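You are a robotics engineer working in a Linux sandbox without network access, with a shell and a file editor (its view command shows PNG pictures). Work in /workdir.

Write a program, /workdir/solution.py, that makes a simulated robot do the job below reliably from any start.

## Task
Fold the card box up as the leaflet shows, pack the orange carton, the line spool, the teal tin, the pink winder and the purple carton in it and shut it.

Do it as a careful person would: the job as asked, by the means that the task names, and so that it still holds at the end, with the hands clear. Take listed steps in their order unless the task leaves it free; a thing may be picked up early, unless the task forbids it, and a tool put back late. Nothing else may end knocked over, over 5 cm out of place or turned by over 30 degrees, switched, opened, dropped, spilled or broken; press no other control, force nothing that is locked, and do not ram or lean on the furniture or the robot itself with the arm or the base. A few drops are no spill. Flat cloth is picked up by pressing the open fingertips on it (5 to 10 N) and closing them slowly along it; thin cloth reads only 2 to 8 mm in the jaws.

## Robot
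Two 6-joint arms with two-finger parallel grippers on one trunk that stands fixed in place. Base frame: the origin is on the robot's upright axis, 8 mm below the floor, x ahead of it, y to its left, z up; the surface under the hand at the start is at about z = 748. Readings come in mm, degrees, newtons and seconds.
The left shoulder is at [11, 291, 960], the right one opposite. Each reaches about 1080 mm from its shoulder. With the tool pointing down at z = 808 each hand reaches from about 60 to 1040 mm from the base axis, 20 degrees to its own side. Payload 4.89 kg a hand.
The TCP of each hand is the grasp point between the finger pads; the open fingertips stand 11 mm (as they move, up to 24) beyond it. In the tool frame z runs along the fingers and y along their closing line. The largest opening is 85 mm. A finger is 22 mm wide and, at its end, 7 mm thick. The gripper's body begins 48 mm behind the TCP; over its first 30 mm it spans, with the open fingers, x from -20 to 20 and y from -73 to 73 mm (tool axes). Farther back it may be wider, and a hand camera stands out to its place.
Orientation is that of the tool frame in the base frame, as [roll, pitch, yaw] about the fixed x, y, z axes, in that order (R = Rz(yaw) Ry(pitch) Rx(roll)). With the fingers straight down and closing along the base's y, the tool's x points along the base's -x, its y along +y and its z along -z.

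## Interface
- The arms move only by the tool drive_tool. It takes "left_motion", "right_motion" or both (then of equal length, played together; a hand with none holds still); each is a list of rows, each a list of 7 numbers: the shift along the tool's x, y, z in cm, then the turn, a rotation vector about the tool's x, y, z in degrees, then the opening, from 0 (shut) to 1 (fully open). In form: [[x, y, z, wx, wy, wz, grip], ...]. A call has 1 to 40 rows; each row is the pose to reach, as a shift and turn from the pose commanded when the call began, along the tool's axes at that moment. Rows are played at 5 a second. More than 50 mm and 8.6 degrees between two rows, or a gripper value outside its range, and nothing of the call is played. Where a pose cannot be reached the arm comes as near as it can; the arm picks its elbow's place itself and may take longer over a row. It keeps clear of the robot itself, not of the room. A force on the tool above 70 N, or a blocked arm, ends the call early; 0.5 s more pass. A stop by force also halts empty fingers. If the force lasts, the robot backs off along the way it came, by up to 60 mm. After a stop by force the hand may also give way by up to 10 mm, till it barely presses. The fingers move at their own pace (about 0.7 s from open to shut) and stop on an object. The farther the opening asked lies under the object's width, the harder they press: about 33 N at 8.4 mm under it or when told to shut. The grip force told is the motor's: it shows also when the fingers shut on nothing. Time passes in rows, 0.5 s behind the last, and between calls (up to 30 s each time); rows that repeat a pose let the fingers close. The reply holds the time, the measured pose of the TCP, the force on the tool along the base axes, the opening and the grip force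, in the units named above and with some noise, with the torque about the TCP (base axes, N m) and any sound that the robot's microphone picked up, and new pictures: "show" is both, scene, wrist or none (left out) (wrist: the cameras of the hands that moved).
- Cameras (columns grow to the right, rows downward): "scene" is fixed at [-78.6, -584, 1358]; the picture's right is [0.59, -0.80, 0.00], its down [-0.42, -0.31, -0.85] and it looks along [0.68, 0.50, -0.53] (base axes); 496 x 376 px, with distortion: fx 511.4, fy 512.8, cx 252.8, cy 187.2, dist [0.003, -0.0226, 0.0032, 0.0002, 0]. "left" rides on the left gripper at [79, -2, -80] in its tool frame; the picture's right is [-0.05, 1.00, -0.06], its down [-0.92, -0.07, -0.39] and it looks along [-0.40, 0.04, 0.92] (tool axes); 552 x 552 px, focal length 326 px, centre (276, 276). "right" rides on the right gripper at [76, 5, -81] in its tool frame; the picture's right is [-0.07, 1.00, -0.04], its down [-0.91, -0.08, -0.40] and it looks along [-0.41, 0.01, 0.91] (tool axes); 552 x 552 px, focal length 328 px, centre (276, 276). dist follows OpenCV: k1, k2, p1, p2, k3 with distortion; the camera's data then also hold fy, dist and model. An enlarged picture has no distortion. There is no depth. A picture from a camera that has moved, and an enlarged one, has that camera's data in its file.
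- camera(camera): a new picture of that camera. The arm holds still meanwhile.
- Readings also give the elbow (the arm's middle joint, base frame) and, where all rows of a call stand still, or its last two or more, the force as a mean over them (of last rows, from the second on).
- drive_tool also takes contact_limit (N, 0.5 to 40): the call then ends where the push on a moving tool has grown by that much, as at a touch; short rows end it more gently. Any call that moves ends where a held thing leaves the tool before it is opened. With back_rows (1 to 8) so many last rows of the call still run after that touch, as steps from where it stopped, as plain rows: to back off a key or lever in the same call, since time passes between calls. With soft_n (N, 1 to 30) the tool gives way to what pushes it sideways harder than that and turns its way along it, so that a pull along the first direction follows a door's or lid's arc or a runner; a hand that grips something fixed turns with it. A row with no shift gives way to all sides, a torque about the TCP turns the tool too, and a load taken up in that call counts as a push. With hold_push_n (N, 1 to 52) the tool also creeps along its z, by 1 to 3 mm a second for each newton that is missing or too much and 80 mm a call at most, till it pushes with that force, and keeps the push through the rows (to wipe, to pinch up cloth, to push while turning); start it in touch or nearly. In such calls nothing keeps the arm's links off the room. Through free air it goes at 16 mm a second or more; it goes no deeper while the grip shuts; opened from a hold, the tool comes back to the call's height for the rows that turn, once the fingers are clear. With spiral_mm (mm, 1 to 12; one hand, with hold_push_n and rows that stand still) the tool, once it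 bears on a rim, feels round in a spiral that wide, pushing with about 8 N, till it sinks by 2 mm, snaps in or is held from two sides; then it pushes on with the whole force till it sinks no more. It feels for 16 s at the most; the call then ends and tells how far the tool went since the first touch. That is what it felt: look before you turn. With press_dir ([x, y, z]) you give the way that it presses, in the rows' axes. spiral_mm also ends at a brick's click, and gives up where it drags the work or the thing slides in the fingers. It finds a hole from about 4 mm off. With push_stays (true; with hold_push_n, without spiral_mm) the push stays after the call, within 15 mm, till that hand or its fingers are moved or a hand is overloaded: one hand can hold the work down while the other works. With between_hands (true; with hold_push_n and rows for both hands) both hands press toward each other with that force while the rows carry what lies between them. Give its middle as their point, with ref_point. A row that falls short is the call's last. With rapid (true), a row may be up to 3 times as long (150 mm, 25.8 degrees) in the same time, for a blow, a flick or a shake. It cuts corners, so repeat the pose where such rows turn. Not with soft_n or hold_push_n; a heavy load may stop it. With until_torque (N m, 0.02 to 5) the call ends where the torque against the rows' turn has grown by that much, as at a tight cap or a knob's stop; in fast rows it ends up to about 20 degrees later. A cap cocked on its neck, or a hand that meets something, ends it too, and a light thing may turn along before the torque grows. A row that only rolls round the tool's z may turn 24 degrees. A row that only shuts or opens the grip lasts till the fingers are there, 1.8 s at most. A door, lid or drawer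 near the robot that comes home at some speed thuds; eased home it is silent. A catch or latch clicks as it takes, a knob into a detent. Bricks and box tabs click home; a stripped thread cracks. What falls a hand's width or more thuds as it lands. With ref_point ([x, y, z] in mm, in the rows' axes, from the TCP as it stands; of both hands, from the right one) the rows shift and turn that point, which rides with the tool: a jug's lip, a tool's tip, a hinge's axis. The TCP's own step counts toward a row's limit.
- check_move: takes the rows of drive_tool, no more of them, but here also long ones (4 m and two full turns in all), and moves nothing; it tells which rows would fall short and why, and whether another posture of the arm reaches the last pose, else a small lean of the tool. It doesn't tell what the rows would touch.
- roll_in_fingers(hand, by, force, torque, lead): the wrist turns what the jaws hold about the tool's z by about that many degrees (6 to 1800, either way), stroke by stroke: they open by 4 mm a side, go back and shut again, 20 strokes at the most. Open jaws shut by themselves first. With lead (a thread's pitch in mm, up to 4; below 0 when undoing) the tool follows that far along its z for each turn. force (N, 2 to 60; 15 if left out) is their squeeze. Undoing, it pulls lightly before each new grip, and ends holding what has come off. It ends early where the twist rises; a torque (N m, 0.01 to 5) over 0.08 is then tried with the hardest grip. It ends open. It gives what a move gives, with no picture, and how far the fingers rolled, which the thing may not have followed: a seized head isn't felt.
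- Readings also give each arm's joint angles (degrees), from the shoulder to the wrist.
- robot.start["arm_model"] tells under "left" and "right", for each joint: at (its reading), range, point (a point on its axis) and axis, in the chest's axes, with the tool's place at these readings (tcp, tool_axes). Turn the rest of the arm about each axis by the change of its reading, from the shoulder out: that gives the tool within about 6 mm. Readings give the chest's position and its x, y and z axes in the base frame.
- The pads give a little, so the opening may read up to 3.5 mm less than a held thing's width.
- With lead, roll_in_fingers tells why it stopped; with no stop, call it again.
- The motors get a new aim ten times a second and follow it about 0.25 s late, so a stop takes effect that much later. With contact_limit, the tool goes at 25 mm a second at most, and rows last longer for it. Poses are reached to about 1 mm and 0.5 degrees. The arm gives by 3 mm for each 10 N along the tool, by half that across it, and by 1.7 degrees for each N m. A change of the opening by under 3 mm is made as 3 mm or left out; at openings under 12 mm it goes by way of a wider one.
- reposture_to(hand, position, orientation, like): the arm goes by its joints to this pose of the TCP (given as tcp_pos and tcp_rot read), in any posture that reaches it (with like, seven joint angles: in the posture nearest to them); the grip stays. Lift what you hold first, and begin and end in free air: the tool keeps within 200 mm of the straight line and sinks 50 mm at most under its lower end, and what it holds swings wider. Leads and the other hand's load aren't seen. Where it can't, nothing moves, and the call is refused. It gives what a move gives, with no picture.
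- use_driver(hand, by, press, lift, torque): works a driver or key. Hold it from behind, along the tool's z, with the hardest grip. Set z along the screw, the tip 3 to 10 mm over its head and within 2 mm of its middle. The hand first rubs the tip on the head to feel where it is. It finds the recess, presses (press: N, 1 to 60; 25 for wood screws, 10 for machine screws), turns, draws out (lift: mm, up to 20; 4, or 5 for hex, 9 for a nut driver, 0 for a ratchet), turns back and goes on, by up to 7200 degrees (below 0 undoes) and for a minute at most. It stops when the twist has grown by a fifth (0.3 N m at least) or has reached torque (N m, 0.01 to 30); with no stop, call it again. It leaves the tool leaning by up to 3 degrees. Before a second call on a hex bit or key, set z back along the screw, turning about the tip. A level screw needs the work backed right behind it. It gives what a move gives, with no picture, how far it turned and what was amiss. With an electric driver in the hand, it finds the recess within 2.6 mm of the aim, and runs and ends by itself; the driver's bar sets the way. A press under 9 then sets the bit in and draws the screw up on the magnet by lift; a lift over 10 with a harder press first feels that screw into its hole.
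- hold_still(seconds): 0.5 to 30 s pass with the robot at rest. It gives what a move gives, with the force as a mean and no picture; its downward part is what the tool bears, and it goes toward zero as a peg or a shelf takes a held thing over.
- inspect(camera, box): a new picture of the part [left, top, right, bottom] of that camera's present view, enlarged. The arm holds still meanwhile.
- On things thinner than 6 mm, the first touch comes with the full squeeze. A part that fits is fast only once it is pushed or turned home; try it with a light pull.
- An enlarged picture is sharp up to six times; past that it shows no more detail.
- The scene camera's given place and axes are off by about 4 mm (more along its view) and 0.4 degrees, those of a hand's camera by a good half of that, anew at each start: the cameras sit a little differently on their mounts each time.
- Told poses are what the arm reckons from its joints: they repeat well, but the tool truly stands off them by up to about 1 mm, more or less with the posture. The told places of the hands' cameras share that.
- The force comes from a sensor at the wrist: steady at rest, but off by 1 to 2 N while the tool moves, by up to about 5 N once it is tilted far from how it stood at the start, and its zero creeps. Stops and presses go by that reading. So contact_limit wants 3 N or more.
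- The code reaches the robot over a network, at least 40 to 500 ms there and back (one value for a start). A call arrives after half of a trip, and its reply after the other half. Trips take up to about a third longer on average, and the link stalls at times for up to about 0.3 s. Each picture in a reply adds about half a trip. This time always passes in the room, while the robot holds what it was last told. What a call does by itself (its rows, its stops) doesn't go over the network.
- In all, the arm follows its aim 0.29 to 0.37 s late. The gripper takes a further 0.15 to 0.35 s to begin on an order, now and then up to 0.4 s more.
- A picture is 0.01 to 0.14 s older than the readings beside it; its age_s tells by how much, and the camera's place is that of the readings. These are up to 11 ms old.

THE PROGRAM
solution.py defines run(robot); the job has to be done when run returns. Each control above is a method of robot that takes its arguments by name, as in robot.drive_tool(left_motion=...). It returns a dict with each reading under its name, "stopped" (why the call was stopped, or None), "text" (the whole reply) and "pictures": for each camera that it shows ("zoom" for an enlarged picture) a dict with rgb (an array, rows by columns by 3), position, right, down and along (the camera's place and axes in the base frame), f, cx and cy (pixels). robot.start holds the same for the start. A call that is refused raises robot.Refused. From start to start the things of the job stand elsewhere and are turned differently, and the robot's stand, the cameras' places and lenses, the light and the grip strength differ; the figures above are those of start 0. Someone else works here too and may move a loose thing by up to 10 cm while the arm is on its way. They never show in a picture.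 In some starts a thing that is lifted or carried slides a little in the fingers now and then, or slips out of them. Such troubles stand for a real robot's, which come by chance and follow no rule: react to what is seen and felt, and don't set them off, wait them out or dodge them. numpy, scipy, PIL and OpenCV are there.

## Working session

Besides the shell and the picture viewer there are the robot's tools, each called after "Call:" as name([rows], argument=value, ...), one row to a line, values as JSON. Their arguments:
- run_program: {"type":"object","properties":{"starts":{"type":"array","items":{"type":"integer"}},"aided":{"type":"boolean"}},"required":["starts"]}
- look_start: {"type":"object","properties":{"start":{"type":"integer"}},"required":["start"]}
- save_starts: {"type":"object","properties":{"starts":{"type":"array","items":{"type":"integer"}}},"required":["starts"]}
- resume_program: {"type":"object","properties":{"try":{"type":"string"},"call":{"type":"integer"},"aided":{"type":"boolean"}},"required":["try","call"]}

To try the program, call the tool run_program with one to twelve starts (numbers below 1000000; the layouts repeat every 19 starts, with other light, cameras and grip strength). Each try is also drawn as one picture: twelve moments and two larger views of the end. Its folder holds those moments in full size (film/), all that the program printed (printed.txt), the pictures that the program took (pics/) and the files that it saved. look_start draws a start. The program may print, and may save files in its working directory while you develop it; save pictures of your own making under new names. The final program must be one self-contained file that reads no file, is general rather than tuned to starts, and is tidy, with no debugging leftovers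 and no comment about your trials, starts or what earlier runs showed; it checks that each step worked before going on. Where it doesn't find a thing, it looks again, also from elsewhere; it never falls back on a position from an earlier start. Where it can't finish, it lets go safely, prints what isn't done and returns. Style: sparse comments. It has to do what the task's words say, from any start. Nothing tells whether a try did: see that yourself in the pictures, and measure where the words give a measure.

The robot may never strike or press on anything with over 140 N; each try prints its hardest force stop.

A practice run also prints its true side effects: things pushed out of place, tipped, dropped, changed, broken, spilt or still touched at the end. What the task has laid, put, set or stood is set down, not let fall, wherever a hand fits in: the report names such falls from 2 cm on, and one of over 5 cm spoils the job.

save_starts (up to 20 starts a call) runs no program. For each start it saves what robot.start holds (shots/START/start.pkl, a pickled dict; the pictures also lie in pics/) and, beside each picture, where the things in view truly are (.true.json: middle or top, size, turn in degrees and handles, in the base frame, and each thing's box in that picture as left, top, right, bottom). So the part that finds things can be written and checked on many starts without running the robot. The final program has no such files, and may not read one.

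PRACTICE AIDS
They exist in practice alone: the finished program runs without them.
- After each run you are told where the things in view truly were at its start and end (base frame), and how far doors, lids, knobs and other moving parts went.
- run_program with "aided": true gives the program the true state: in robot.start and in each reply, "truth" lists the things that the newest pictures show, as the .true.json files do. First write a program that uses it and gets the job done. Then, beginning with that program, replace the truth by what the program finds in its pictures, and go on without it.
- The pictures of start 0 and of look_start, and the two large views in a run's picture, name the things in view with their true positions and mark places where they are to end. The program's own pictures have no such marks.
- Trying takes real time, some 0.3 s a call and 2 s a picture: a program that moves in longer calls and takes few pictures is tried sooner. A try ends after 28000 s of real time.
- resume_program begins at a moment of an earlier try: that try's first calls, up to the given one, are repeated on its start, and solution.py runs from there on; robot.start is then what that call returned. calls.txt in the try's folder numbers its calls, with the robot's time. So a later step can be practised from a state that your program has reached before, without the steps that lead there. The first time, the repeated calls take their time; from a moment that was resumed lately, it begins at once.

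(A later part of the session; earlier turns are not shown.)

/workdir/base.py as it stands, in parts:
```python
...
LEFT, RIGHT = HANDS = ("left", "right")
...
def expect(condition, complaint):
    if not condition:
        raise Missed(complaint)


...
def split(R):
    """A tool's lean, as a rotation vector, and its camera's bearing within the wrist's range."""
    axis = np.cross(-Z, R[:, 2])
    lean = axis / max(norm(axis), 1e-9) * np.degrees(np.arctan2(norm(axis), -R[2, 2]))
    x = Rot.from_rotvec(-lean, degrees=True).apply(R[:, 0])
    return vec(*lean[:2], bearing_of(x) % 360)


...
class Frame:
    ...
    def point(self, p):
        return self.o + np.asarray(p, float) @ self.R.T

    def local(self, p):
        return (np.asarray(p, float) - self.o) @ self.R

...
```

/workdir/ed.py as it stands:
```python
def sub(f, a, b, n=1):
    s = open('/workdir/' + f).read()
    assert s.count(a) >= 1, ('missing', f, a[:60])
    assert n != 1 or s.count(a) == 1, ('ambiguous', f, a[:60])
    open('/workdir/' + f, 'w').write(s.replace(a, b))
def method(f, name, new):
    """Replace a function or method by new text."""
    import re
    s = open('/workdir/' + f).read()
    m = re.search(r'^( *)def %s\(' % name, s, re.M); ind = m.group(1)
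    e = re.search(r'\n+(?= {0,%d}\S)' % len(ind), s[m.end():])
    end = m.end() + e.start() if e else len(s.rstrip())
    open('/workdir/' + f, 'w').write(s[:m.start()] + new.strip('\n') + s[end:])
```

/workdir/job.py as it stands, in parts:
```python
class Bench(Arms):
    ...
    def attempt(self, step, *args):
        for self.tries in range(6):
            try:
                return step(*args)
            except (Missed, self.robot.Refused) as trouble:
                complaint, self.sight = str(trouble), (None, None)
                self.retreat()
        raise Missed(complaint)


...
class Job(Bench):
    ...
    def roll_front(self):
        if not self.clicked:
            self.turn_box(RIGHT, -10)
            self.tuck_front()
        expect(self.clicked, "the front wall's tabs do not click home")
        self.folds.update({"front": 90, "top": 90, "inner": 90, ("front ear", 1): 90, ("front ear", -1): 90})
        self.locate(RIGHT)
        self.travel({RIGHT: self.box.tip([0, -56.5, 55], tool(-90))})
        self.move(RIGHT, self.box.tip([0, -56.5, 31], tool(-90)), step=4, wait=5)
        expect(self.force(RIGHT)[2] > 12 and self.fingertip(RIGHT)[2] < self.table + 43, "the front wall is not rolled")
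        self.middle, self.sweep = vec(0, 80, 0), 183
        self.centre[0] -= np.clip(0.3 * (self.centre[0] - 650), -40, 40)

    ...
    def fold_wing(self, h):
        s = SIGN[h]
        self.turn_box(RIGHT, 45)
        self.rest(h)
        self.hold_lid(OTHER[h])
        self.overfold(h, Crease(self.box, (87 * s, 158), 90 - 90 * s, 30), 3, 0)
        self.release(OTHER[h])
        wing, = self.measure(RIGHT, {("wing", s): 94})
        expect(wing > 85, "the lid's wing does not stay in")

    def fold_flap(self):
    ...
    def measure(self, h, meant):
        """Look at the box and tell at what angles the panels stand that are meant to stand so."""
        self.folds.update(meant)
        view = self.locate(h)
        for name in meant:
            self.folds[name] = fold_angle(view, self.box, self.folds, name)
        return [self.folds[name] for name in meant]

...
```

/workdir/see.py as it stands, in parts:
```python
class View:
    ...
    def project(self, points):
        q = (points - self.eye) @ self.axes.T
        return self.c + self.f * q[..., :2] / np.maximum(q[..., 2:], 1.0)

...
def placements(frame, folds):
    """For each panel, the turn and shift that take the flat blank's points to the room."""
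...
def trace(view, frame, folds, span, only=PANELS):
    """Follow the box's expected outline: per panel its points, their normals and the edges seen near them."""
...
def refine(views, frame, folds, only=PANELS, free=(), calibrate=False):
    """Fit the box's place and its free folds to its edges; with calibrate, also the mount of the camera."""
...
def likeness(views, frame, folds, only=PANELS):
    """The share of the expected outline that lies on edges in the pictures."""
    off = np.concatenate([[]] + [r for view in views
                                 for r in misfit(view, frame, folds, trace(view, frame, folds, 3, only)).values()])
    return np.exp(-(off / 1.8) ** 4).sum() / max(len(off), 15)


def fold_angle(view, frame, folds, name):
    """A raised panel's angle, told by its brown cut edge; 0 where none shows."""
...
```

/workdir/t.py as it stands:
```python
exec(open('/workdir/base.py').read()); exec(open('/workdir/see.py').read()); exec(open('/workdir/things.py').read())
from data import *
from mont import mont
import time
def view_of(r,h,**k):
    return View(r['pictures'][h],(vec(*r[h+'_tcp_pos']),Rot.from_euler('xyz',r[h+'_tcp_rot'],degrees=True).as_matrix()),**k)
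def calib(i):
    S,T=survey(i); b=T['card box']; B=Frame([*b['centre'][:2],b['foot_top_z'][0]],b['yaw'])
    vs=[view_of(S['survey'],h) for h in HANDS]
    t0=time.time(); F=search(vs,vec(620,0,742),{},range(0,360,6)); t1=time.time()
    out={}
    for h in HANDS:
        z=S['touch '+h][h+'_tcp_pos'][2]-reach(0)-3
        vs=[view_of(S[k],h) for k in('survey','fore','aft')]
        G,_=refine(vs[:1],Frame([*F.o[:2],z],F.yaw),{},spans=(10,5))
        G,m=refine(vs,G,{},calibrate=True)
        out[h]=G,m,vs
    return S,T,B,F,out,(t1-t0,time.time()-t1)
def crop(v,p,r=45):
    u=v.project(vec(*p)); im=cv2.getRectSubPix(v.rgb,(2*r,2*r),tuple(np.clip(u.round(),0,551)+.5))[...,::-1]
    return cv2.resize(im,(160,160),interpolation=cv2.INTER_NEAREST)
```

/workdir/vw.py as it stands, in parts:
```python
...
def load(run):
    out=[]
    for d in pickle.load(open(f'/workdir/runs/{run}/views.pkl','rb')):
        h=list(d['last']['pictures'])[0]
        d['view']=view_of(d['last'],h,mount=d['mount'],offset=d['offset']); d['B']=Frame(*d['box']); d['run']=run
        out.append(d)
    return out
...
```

View /workdir/v/a.png

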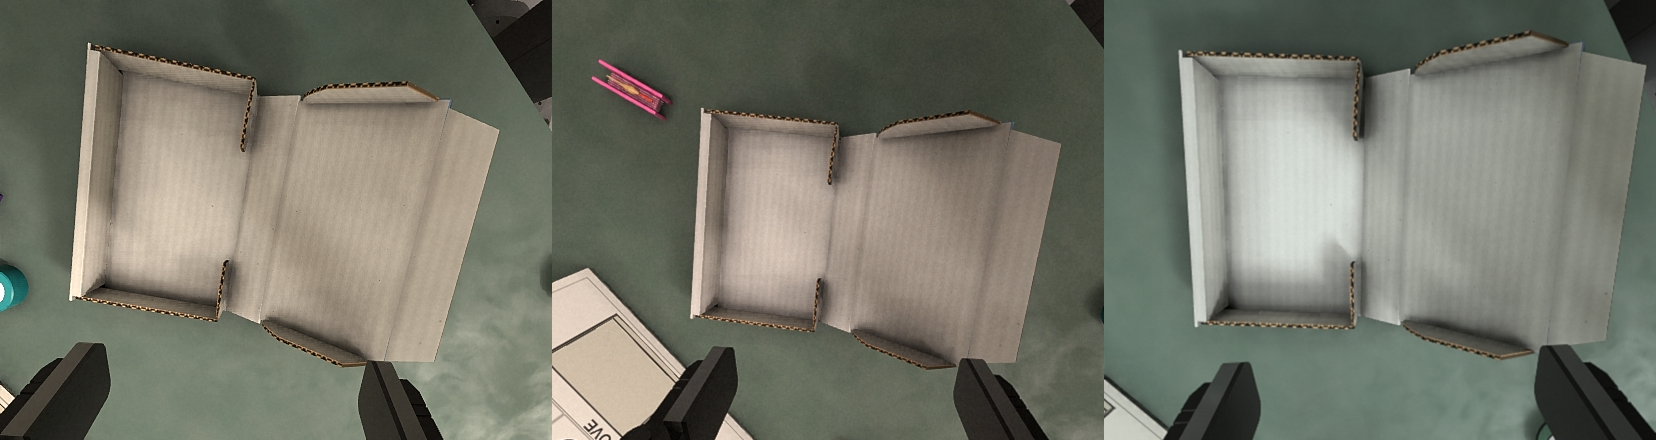

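```bash
cd /workdir && ./mk 054_start117:8 054_start109:8 054_start106:8 'STOP=10'
```

```text
resume 054_start117 call 172
resume 054_start109 call 189
resume 054_start106 call 170
```

Call:
resume_program(try="054_start117", call=172, aided=true)

```text
start 117: the program ran to its end; ended at 642 s after 54 calls; force stops 0; side effects: none; picture: runs/055_start117/film.png
truly, at the start (base frame, mm): card box middle [577.0, -115.0, 742.0], turned -3.0 degrees; orange carton middle [764.0, 285.0, 752.0], turned 30.0 degrees; card box inside top [577.0, -113.0, 744.0], turned -3.0 degrees; line spool middle [430.0, 151.0, 750.0], turned 115.0 degrees; teal tin middle [782.0, -93.0, 751.0], turned 168.0 degrees; pink winder middle [626.0, -313.0, 750.0], turned -75.0 degrees; purple carton middle [769.0, -201.0, 751.0], turned -73.0 degrees; card box lid flap middle [587.0, 105.0, 742.0], turned to 0.0 degrees (shut 90.0, open 0.0); card box lid middle [584.0, 36.0, 742.0], turned to -0.0 degrees (shut 90.0, open 0.0); card box left lid wing middle [483.0, 43.0, 742.0], turned to 0.0 degrees (shut 90.0, open 0.0); card box back wall middle [581.0, -37.0, 742.0], turned to -0.0 degrees (shut 90.0, open 0.0); card box right lid wing middle [685.0, 34.0, 742.0], turned to 0.0 degrees (shut 90.0, open 0.0); card box left back ear middle [470.0, -32.0, 742.0], turned to 0.0 degrees (shut 90.0, open 0.0); card box inner wall middle [571.0, -237.0, 742.0], turned to 0.0 degrees (shut 90.0, open 0.0); card box wall top middle [572.0, -215.0, 742.0], turned to -0.0 degrees (shut 90.0, open 0.0); card box left front ear middle [463.0, -189.0, 742.0], turned to 0.0 degrees (shut 90.0, open 0.0)
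truly, at the end (base frame, mm): card box middle [684.0, -128.0, 742.0], turned 44.0 degrees; orange carton middle [764.0, 285.0, 752.0], turned 30.0 degrees; card box inside top [683.0, -126.0, 744.0], turned 44.0 degrees; line spool middle [430.0, 151.0, 750.0], turned 115.0 degrees; teal tin middle [852.0, -153.0, 751.0], turned 168.0 degrees; pink winder middle [532.0, -346.0, 750.0], turned -75.0 degrees; purple carton middle [823.0, -228.0, 751.0], turned -73.0 degrees; card box right lid wing middle [655.0, 24.0, 808.0], turned to 98.9 degrees (shut 90.0, open 0.0); card box lid middle [591.0, -31.0, 796.0], turned to 0.1 degrees (shut 90.0, open 0.0); card box lid flap middle [552.0, 9.0, 835.0], turned to 0.2 degrees (shut 90.0, open 0.0); card box right back ear middle [696.0, -40.0, 760.0], turned to 93.1 degrees (shut 90.0, open 0.0); card box right side middle [749.0, -64.0, 762.0], turned to 92.0 degrees (shut 90.0, open 0.0); card box wall top middle [723.0, -168.0, 781.0], turned to 88.1 degrees (shut 90.0, open 0.0); card box back wall middle [632.0, -74.0, 753.0], turned to 35.2 degrees (shut 90.0, open 0.0); card box left lid wing middle [533.0, -96.0, 808.0], turned to 93.3 degrees (shut 90.0, open 0.0); card box inner wall middle [721.0, -165.0, 762.0], turned to 90.8 degrees (shut 90.0, open 0.0)
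truly, parts that move: card box lid flap turns from 90 (shut) to 0 (open) degrees: 0 at the start, 0 to 0.2 on the way, 0.2 at the end; card box lid turns from 90 (shut) to 0 (open) degrees: -0 at the start, -0 to 4.5 on the way, 0.1 at the end; card box left lid wing turns from 90 (shut) to 0 (open) degrees: 0 at the start, 0 to 163.3 on the way, 93.3 at the end; card box back wall turns from 90 (shut) to 0 (open) degrees: -0 at the start, -0.2 to 84.9 on the way, 35.2 at the end; card box right lid wing turns from 90 (shut) to 0 (open) degrees: 0 at the start, 0 to 167 on the way, 98.9 at the end; card box left back ear turns from 90 (shut) to 0 (open) degrees: 0 at the start, -63.1 to 168.1 on the way, 93.3 at the end; card box inner wall turns from 90 (shut) to 0 (open) degrees: 0 at the start, 0 to 106.7 on the way, 90.8 at the end; card box wall top turns from 90 (shut) to 0 (open) degrees: -0 at the start, -0 to 96.9 on the way, 88.1 at the end
missed 208 fold_wing ('left',) the lid's wing does not stay in
finished
t=642 BW=35 FW=89 IW=90 LBE=93 LFE=89 LLW=93 LS=89 RBE=93 RFE=89 RLW=98 RS=92 WT=88
```

```bash
cd /workdir && d=$(ls -d runs/055*); echo $d; sed -n '/== step 9/,$p' $d/log.txt | cut -c1-150
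```

```text
runs/055_start117
== step 9 fold the other wing in call 191
192 t542 travel<hold_lid<fold_wing R[-34.8,118.6,87.5] F[-1,1,1] w30.4/0
193 t545 hold_lid<fold_wing R[-35.0,151.6,21.3] F[-1,1,1] w30.4/0
194 t546 lower<press<hold_lid R[-34.8,152.2,14.1] F[-0,1,1] w30.4/0
195 t549 press<hold_lid<fold_wing R[-33.8,151.1,5.8] F[-7,4,44] w29.5/8
196 t554 travel<prise<overfold L[135.5,158.3,49.4] F[1,-0,-0] w0.0/34 r[-33.8,151.0,5.8] F[-7,4,44] w29.5/9
197 t555 prise<overfold<fold_wing L[136.2,158.7,5.6] F[0,0,0] w0.0/35 r[-33.8,151.0,5.8] F[-6,4,44] w29.5/9 lean 0.2,0.2
198 t558 prise<overfold<fold_wing L[131.1,158.3,0.9] F[26,1,0] w0.0/33 r[-33.7,150.9,5.7] F[-8,4,45] w29.5/9 lean 0.1,1.0
199 t561 prise<overfold<fold_wing L[113.3,157.8,21.6] F[5,-0,1] w0.0/32 r[-33.8,151.0,5.8] F[-7,3,44] w29.5/8 lean 0.2,2.3
200 t562 prise<overfold<fold_wing L[139.0,158.0,30.0] F[0,-0,-0] w0.0/35 r[-33.8,151.0,5.8] F[-7,3,44] w29.5/8 lean 0.0,0.1
201 t568 overfold<fold_wing L[80.7,157.5,9.5] F[2,-1,2] w0.0/33 r[-33.7,150.9,5.8] F[-7,4,44] w29.5/8
202 t572 pause<overfold<fold_wing r[-33.7,150.9,5.8] F[-6,3,44] w29.5/8
203 t574 overfold<fold_wing L[129.4,158.1,58.5] F[0,0,-0] w0.0/35 r[-33.7,150.9,5.8] F[-6,3,44] w29.5/8
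204 t576 release<fold_wing R[-36.3,151.8,51.0] F[-0,1,0] w54.7/0
205 t580 travel<rest<lay_down L[168.8,311.6,169.9] F[0,-0,-0] w0.0/34
206 t582 travel<lay_down<locate R[-20.7,35.7,60.1] F[0,0,1] w0.0/35
207 t586 lay_down<locate<measure R[-19.7,34.5,3.1] F[-0,0,1] w0.0/33
208 t588 travel<look<look_down R[52.7,81.0,202.5] F[-0,-0,0] w84.8/0 | BW=35 LBE=93 LLW=93 RBE=93 RLW=93 RS=92 WT=88 box[3,-0,2] -0.3 tilt0
   fit True like 0.59/0.60 at 682,-130,740 44 back 31 err 3.6,0.5,-0.3
   things 
   angle ('wing', 1) 81
   MISSED 208 fold_wing ('left',) the lid's wing does not stay in
209 t592 travel<look<look_down R[41.9,45.6,202.3] F[-0,-0,0] w84.8/0 | BW=35 IW=90 LLW=93 RBE=93 RLW=93 RS=92 WT=88 box[4,0,2] -0.3 tilt0
   fit True like 0.58/0.61 at 682,-130,740 44 back 32 err 3.5,0.1,-0.3
   things 
210 t596 travel<hold_lid<fold_wing R[-35.1,117.0,89.1] F[-1,1,1] w30.0/0
211 t599 hold_lid<fold_wing R[-34.9,151.8,20.9] F[-1,1,1] w30.0/0
212 t600 lower<press<hold_lid R[-35.1,151.6,14.5] F[-1,1,1] w30.0/0
213 t602 press<hold_lid<fold_wing R[-34.8,151.6,6.3] F[-8,3,43] w32.1/7
214 t606 travel<prise<overfold L[135.5,158.5,50.1] F[0,-0,-0] w0.0/35 r[-34.7,151.4,6.4] F[-7,1,43] w30.8/7
215 t607 prise<overfold<fold_wing L[136.0,157.6,5.5] F[0,0,0] w0.0/34 r[-34.7,151.5,6.4] F[-7,2,43] w30.4/6 lean -0.0,0.2
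216 t610 prise<overfold<fold_wing L[120.4,157.9,0.7] F[1,-1,1] w0.0/34 r[-34.7,151.6,6.4] F[-7,2,43] w30.4/6 lean -0.1,2.3
217 t614 prise<overfold<fold_wing L[107.9,158.2,20.7] F[0,0,-0] w0.0/35 r[-33.8,151.3,5.8] F[-6,3,42] w32.1/9 lean -0.1,2.4
218 t615 prise<overfold<fold_wing L[135.9,157.6,30.3] F[0,0,0] w0.0/35 r[-33.8,151.4,5.8] F[-6,3,42] w32.1/9 lean 0.1,0.1
219 t621 overfold<fold_wing L[77.5,157.8,8.8] F[2,-1,2] w0.0/32 r[-33.7,151.3,5.8] F[-5,3,42] w32.1/9
220 t624 pause<overfold<fold_wing r[-33.7,151.3,5.8] F[-6,3,42] w32.1/9
221 t627 overfold<fold_wing L[126.2,157.9,57.8] F[0,0,-0] w0.0/34 r[-33.7,151.3,5.8] F[-6,3,42] w32.1/9
222 t629 release<fold_wing R[-36.4,152.5,50.8] F[-1,1,0] w54.7/0
223 t633 travel<rest<lay_down L[169.2,311.5,169.9] F[0,-0,-0] w0.0/35
224 t636 travel<lay_down<locate R[-20.8,36.1,60.1] F[-0,0,1] w0.0/35
225 t639 lay_down<locate<measure R[-19.2,33.6,3.3] F[-0,0,1] w0.0/35
226 t642 travel<look<look_down R[43.0,45.7,202.5] F[-0,-0,0] w84.8/0 | BW=35 IW=90 LLW=93 RBE=93 RLW=98 RS=92 WT=88 box[3,-1,2] -0.3 tilt0
   fit True like 0.78/0.57 at 681,-129,740 44 back 35 err 3.0,-1.3,0.5
   things 
   angle ('wing', 1) 96
```

```bash
cd /workdir && grep -h "fit \|angle\|== step" runs/054_start117/log.txt | sed -n '/step 3/,$p' | cut -c1-100; for d in runs/046_* runs/054_*; do echo -n "${d#runs/}: "; sed -n '/== step 7/,$p' $d/log.txt | grep " fit " | sed 's/.*err \([^,]*\),.*/\1/' | grep -v fit | tr '\n' ' '; echo; done; cat vw.py
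```

```text
== step 3 turn two ears in call 69
   fit True like 1.00/0.71 at 569,-67,740 -90 back 0 err -0.8,0.0,0.0
   angle ('side', 1) 93
   angle ('back ear', 1) 95
   angle ('front ear', 1) 91
== step 4 turn the other ears in call 87
   fit True like 1.00/0.85 at 570,-67,740 -90 back 0 err 0.3,0.3,-0.2
   angle ('side', -1) 93
   angle ('back ear', -1) 97
   angle ('front ear', -1) 93
== step 5 raise the front wall call 104
   fit True like 0.99/0.81 at 605,-113,740 -10 back 0 err 0.4,-0.8,0.1
   fit True like 1.00/0.59 at 606,-112,740 -11 back 0 err 0.7,-0.5,0.6
== step 6 roll the front wall call 126
   fit True like 1.00/0.59 at 601,-107,740 -11 back 0 err 0.6,-0.8,0.0
== step 7 raise the back wall call 147
   fit True like 1.00/0.61 at 601,-107,740 -11 back 0 err 1.5,-0.6,0.0
   fit True like 0.99/0.59 at 679,-126,740 44 back 0 err 1.2,-1.2,0.5
   fit True like 0.87/0.61 at 679,-129,740 43 back 36 err 3.2,-0.3,0.6
== step 8 fold one wing of the lid in call 172
   fit True like 0.65/0.63 at 684,-128,740 44 back 35 err 0.9,0.3,-0.2
   angle ('wing', -1) 95
046_start12: -0.7 -0.3 -1.0 -0.5 -0.1 -1.0 -0.5 -0.7 -0.2 -0.3 -0.1 -1.0 -1.2 -0.9 -1.0 -0.5 -1.3 -0.4 -1.1 
046_start13: -0.2 0.3 1.2 0.4 0.8 0.3 -1.2 -0.8 -1.2 -1.6 -1.3 -1.2 -0.9 -1.6 -1.2 3.0 
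046_start14: 0.9 -0.4 -0.3 0.2 -0.6 0.1 -0.4 -1.4 -1.4 -0.5 -0.7 0.1 0.0 0.3 2.3 
046_start15: -0.2 0.2 0.9 -0.1 0.7 1.0 -0.6 -0.9 -0.9 -0.9 -0.6 -0.8 -0.6 1.3 -0.0 
046_start16: 0.1 -0.8 0.5 1.0 0.9 1.6 -0.0 -0.5 -0.2 -0.2 -0.1 0.4 0.3 -0.8 0.3 
046_start17: 0.1 -1.2 0.0 0.7 0.9 0.1 1.6 1.8 2.0 1.5 1.4 1.6 1.2 1.2 1.1 -0.3 -1.8 
046_start18: 0.6 -0.1 -0.6 -0.7 -0.6 -1.1 -0.2 -0.2 -0.6 -0.5 -0.4 0.3 -0.0 -1.2 -0.6 
046_start2: -1.1 -0.2 -0.7 -0.2 -0.4 0.6 0.1 -0.3 -0.1 -0.1 0.1 0.3 -0.1 -0.5 -1.2 
046_start3: -1.0 -0.5 0.0 -0.6 0.0 1.3 -0.8 -1.4 -0.6 -0.3 -0.4 -1.3 -1.1 -0.6 0.5 
046_start7: 0.4 0.3 0.7 -0.3 0.5 0.4 -0.8 -0.7 -0.6 -0.1 0.1 -0.3 -0.9 -1.6 -1.0 
054_start106: 0.6 0.4 1.9 2.6 
054_start109: -0.2 -0.3 0.6 2.0 
054_start117: 1.5 1.2 3.2 0.9 
from t import *
import glob,sys
def load(run):
    out=[]
    for d in pickle.load(open(f'/workdir/runs/{run}/views.pkl','rb')):
        h=list(d['last']['pictures'])[0]
        d['view']=view_of(d['last'],h,mount=d['mount'],offset=d['offset']); d['B']=Frame(*d['box']); d['run']=run
        out.append(d)
    return out
def cut(d,p=(0,30,0),r=150,s=1.3):
    v=d['view']; u=v.project(d['B'].point(p)); im=cv2.getRectSubPix(v.rgb,(2*r,2*r),tuple(np.clip(u.round(),0,551)+.5))[...,::-1]
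    im=cv2.resize(im,None,fx=s,fy=s,interpolation=cv2.INTER_CUBIC); cv2.putText(im,'%s %d'%(d['run'],d['call']),(3,14),0,.45,(0,255,255),1)
    return im
if __name__=='__main__':
    ims=[]
    for a in sys.argv[1:]:
        run,cs=a.split(':'); D=load(run)
        for c in cs.split(','): ims.append(cut(min(D,key=lambda d:abs(d['call']-int(c))),r=190,s=1))
    mont(ims,'v/a.png',min(3,len(ims)),1)
```

```bash
cd /workdir && cat t.py | head -30; cat > ov.py <<'E'
from vw import *
ims=[]
for a in sys.argv[1:]:
    run,c=a.split(':'); d=min(load(run),key=lambda d:abs(d['call']-int(c))); v=d['view']; T=d['truth']; b=T['card box']
    F=dict(d['folds']); F['back']=T['card box back wall']['now']
    TB=Frame([*b['centre'][:2],d['B'].o[2]],b['yaw'])
    print(a,'eye',TB.local(v.eye).round(),{k:round(x) for k,x in F.items()},'like true',likeness([v],TB,F))
    f2,F2=refine([v],TB,F,free={'back':0}); print(' refit from truth',TB.local(f2.o).round(1),likeness([v],f2,F2))
    s=2.2; im=cv2.resize(v.rgb[...,::-1],None,fx=s,fy=s,interpolation=cv2.INTER_CUBIC)
    P=placements(TB,F)
    for n,(pts,nr,e,cl) in trace(v,TB,F,6).items():
        uv=v.project(pts@P[n][0].T+P[n][1])
        for u,w,k in zip(uv,e,cl):
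            cv2.circle(im,tuple(np.int32((u+.5)*s)),1,(0,0,255),-1)
            if k: cv2.circle(im,tuple(np.int32((w+.5)*s)),1,(0,255,0),-1)
    ims.append(im[60:860,100:1150])
cv2.imwrite('v/a.png',np.hstack(ims))
E
python3 ov.py 055_start117:208
```

```text
exec(open('/workdir/base.py').read()); exec(open('/workdir/see.py').read()); exec(open('/workdir/things.py').read())
from data import *
from mont import mont
import time
def view_of(r,h,**k):
    return View(r['pictures'][h],(vec(*r[h+'_tcp_pos']),Rot.from_euler('xyz',r[h+'_tcp_rot'],degrees=True).as_matrix()),**k)
def calib(i):
    S,T=survey(i); b=T['card box']; B=Frame([*b['centre'][:2],b['foot_top_z'][0]],b['yaw'])
    vs=[view_of(S['survey'],h) for h in HANDS]
    t0=time.time(); F=search(vs,vec(620,0,742),{},range(0,360,6)); t1=time.time()
    out={}
    for h in HANDS:
        z=S['touch '+h][h+'_tcp_pos'][2]-reach(0)-3
        vs=[view_of(S[k],h) for k in('survey','fore','aft')]
        G,_=refine(vs[:1],Frame([*F.o[:2],z],F.yaw),{},spans=(10,5))
        G,m=refine(vs,G,{},calibrate=True)
        out[h]=G,m,vs
    return S,T,B,F,out,(t1-t0,time.time()-t1)
def crop(v,p,r=45):
    u=v.project(vec(*p)); im=cv2.getRectSubPix(v.rgb,(2*r,2*r),tuple(np.clip(u.round(),0,551)+.5))[...,::-1]
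    return cv2.resize(im,(160,160),interpolation=cv2.INTER_NEAREST)
055_start117:208 eye [ -5.  82. 311.] {('side', -1): 93, ('back ear', -1): 97, ('front ear', -1): 90, ('side', 1): 93, ('back ear', 1): 95, ('front ear', 1): 90, 'front': 90, 'top': 90, 'inner': 90, 'back': 35, ('wing', -1): 95, ('wing', 1): 94} like true 0.471355823492204
 refit from truth [-0.6 -0.6  0. ] 0.5513555973032723
```

View /workdir/v/a.png

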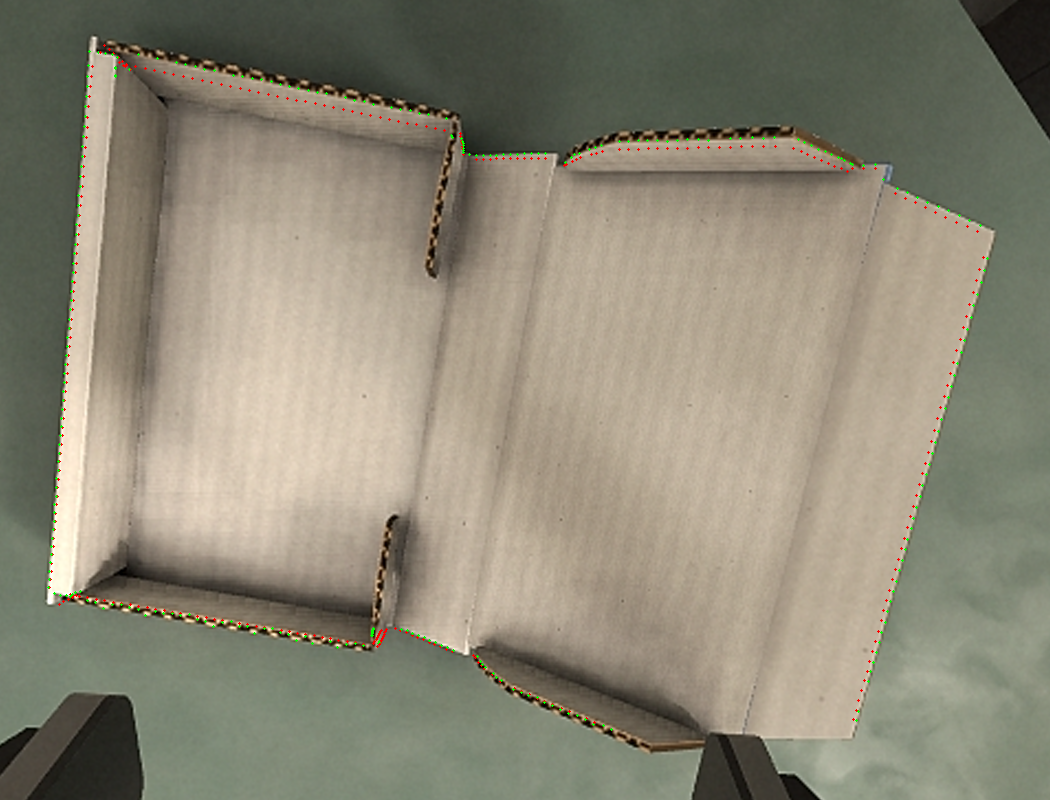

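```bash
cd /workdir && cat > ev.py <<'E'
from vw import *
from multiprocessing import Pool
runs=[p[5:] for p in sorted(glob.glob('runs/046_*')+glob.glob('runs/054_*')+glob.glob('runs/055_*'))]
VAR=[(None,None),(90,None),(90,92),(89,92),(90,90),(91,93)]
def one(run):
    out=[]
    for d in load(run):
        T=d['truth']; b=T.get('card box')
        if 'back' not in d['folds'] or 'lid' in d['folds'] or not d['ok'] or T['card box lid']['now']>20: continue
        row=[]
        for side,wing in VAR:
            F=dict(d['folds'])
            for s in (1,-1):
                if side: F['side',s]=side
                if wing and F.get(('wing',s)): F['wing',s]=wing
            e=[]
            for dx in (-4,4):
                G=Frame(*d['guess']); f,F2=refine([d['view']],Frame(G.point([dx,0,0]),G.yaw),F,free={'back':0})
                e.append([*f.local(b['centre'])[:2],likeness([d['view']],f,F2),F2['back']-T['card box back wall']['now']])
            row.append(e)
        out.append(row)
    return out
with Pool(6) as p: A=np.array(sum(p.map(one,runs),[]))
print(A.shape)
for k,v in enumerate(VAR):
    a=A[:,k]; print(v,'x rms %.2f max %.1f  n>2: %d  bistable %d | y mean %.2f rms %.2f | like %.2f min %.2f | back sd %.1f'%(np.sqrt((a[...,0]**2).mean()),abs(a[...,0]).max(),(abs(a[...,0])>2).sum(),(abs(a[:,0,0]-a[:,1,0])>1).sum(),a[...,1].mean(),a[...,1].std(),a[...,2].mean(),a[...,2].min(),a[...,3].std()))
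E
OMP_NUM_THREADS=1 python3 ev.py
```

```text
(121, 6, 2, 4)
(None, None) x rms 0.99 max 3.6  n>2: 6  bistable 5 | y mean 0.62 rms 0.69 | like 0.65 min 0.53 | back sd 1.8
(90, None) x rms 0.87 max 1.8  n>2: 0  bistable 0 | y mean 0.65 rms 0.67 | like 0.74 min 0.60 | back sd 1.7
(90, 92) x rms 0.86 max 1.8  n>2: 0  bistable 0 | y mean 0.62 rms 0.69 | like 0.77 min 0.64 | back sd 0.9
(89, 92) x rms 0.89 max 2.5  n>2: 12  bistable 1 | y mean 0.61 rms 0.68 | like 0.71 min 0.59 | back sd 0.9
(90, 90) x rms 0.87 max 1.9  n>2: 0  bistable 0 | y mean 0.64 rms 0.65 | like 0.77 min 0.67 | back sd 0.8
(91, 93) x rms 0.77 max 2.2  n>2: 4  bistable 0 | y mean 0.62 rms 0.70 | like 0.75 min 0.64 | back sd 1.1
```

```bash
cd /workdir && python3 - <<'E'
from ed import *
sub('job.py','''        self.folds.update({"front": 90, "top": 90, "inner": 90, ("front ear", 1): 90, ("front ear", -1): 90})
''','''        self.folds.update(dict.fromkeys(["front", "top", "inner", *product(("side", "front ear"), (1, -1))], 90))
''')
sub('job.py','''        wing, = self.measure(RIGHT, {("wing", s): 94})
        expect(wing > 85, "the lid's wing does not stay in")
''','''        wing, = self.measure(RIGHT, {("wing", s): 91})
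        expect(wing > 85, "the lid's wing does not stay in")
        self.folds["wing", s] = 91
''')
sub('job.py','''                complaint, self.sight = str(trouble), (None, None)
''','''                complaint, self.sight = str(trouble), (None, None)
                print(f"Setback: {complaint}.")
''')
E
cat > ev2.py <<'E'
from vw import *
for run in [p[5:] for p in sorted(glob.glob('runs/04[6789]_*')+glob.glob('runs/050_*')+glob.glob('runs/05[45]_*'))]:
    o=[]
    try: D=load(run)
    except Exception: continue
    for d in D:
        T=d['truth']; F=dict(d['folds']); v=d['view']
        if 'back' not in F: continue
        G={**F,**{k:(90 if k[0]=='side' else 91) for k in F if k[0] in('side','wing') and F[k]}}
        if T['card box lid']['now']>20 and d['B'].local(v.eye)[1]>120:
            r=[]
            for H in F,G:
                fr=Frame(*d['guess'])
                fits=[refine([v],Frame(fr.point(s*Y),fr.yaw),{**H,**p},free=p) for p in [dict(back=a,lid=b) for a,b in((88,92),(52,53))] for s in (0,-14)]
                f,K=max(fits,key=lambda x:likeness([v],*x))
                r.append('%.2f b%.0f c%.2f'%(likeness([v],f,K),K['back'],likeness([v],f,{**K,'back':87,'lid':93},('front','top'))))
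            o.append('lid%.0f: '%T['card box lid']['now']+' -> '.join(r))
        elif F.get(('wing',1))==94 and 'flap' not in F:
            f,K=refine([v],Frame(*d['guess']),G,free={'back':0}); o.append('wings %d %d'%(fold_angle(v,f,K,('wing',1)),fold_angle(v,f,K,('wing',-1))))
    print(run,' | '.join(o))
E
OMP_NUM_THREADS=1 python3 ev2.py
```

```text
046_start12 wings 93 92
046_start13 wings 92 92
046_start14 wings 90 92
046_start15 wings 92 92
046_start16 wings 93 92
046_start17 wings 92 92
046_start18 wings 92 92
046_start2 wings 93 92
046_start3 wings 93 92
046_start7 wings 93 92
047_start12 lid96: 0.79 b86 c0.99 -> 0.79 b86 c0.99
048_start12 lid85: 0.97 b83 c0.22 -> 0.95 b83 c0.23 | lid93: 0.93 b85 c0.91 -> 0.76 b85 c0.98
049_start12 lid26: 0.46 b42 c0.00 -> 0.46 b42 c0.00 | lid26: 0.48 b62 c0.03 -> 0.48 b62 c0.03 | lid26: 0.51 b58 c0.03 -> 0.49 b59 c0.03
050_start12 lid94: 0.93 b85 c0.85 -> 0.73 b92 c0.80
054_start106 
054_start109 
054_start117 
055_start117 wings 91 92 | wings 93 92
```

```bash
cd /workdir && ./mk final && awk 'length>120{print FNR": "length}' solution.py; grep -c "truth\|pickle\|open(" solution.py; mkdir -p old/v56 && cp base.py see.py things.py job.py solution.py old/v56/; diff old/final_051.py solution.py; python3 -c "print([(s,s%19) for s in range(1900,1912)])"
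```

```text
0
1035a1036
>                 print(f"Setback: {complaint}.")
1229c1230
<         self.folds.update({"front": 90, "top": 90, "inner": 90, ("front ear", 1): 90, ("front ear", -1): 90})
---
>         self.folds.update(dict.fromkeys(["front", "top", "inner", *product(("side", "front ear"), (1, -1))], 90))
1263c1264
<         wing, = self.measure(RIGHT, {("wing", s): 94})
---
>         wing, = self.measure(RIGHT, {("wing", s): 91})
1264a1266
>         self.folds["wing", s] = 91
[(1900, 0), (1901, 1), (1902, 2), (1903, 3), (1904, 4), (1905, 5), (1906, 6), (1907, 7), (1908, 8), (1909, 9), (1910, 10), (1911, 11)]
```

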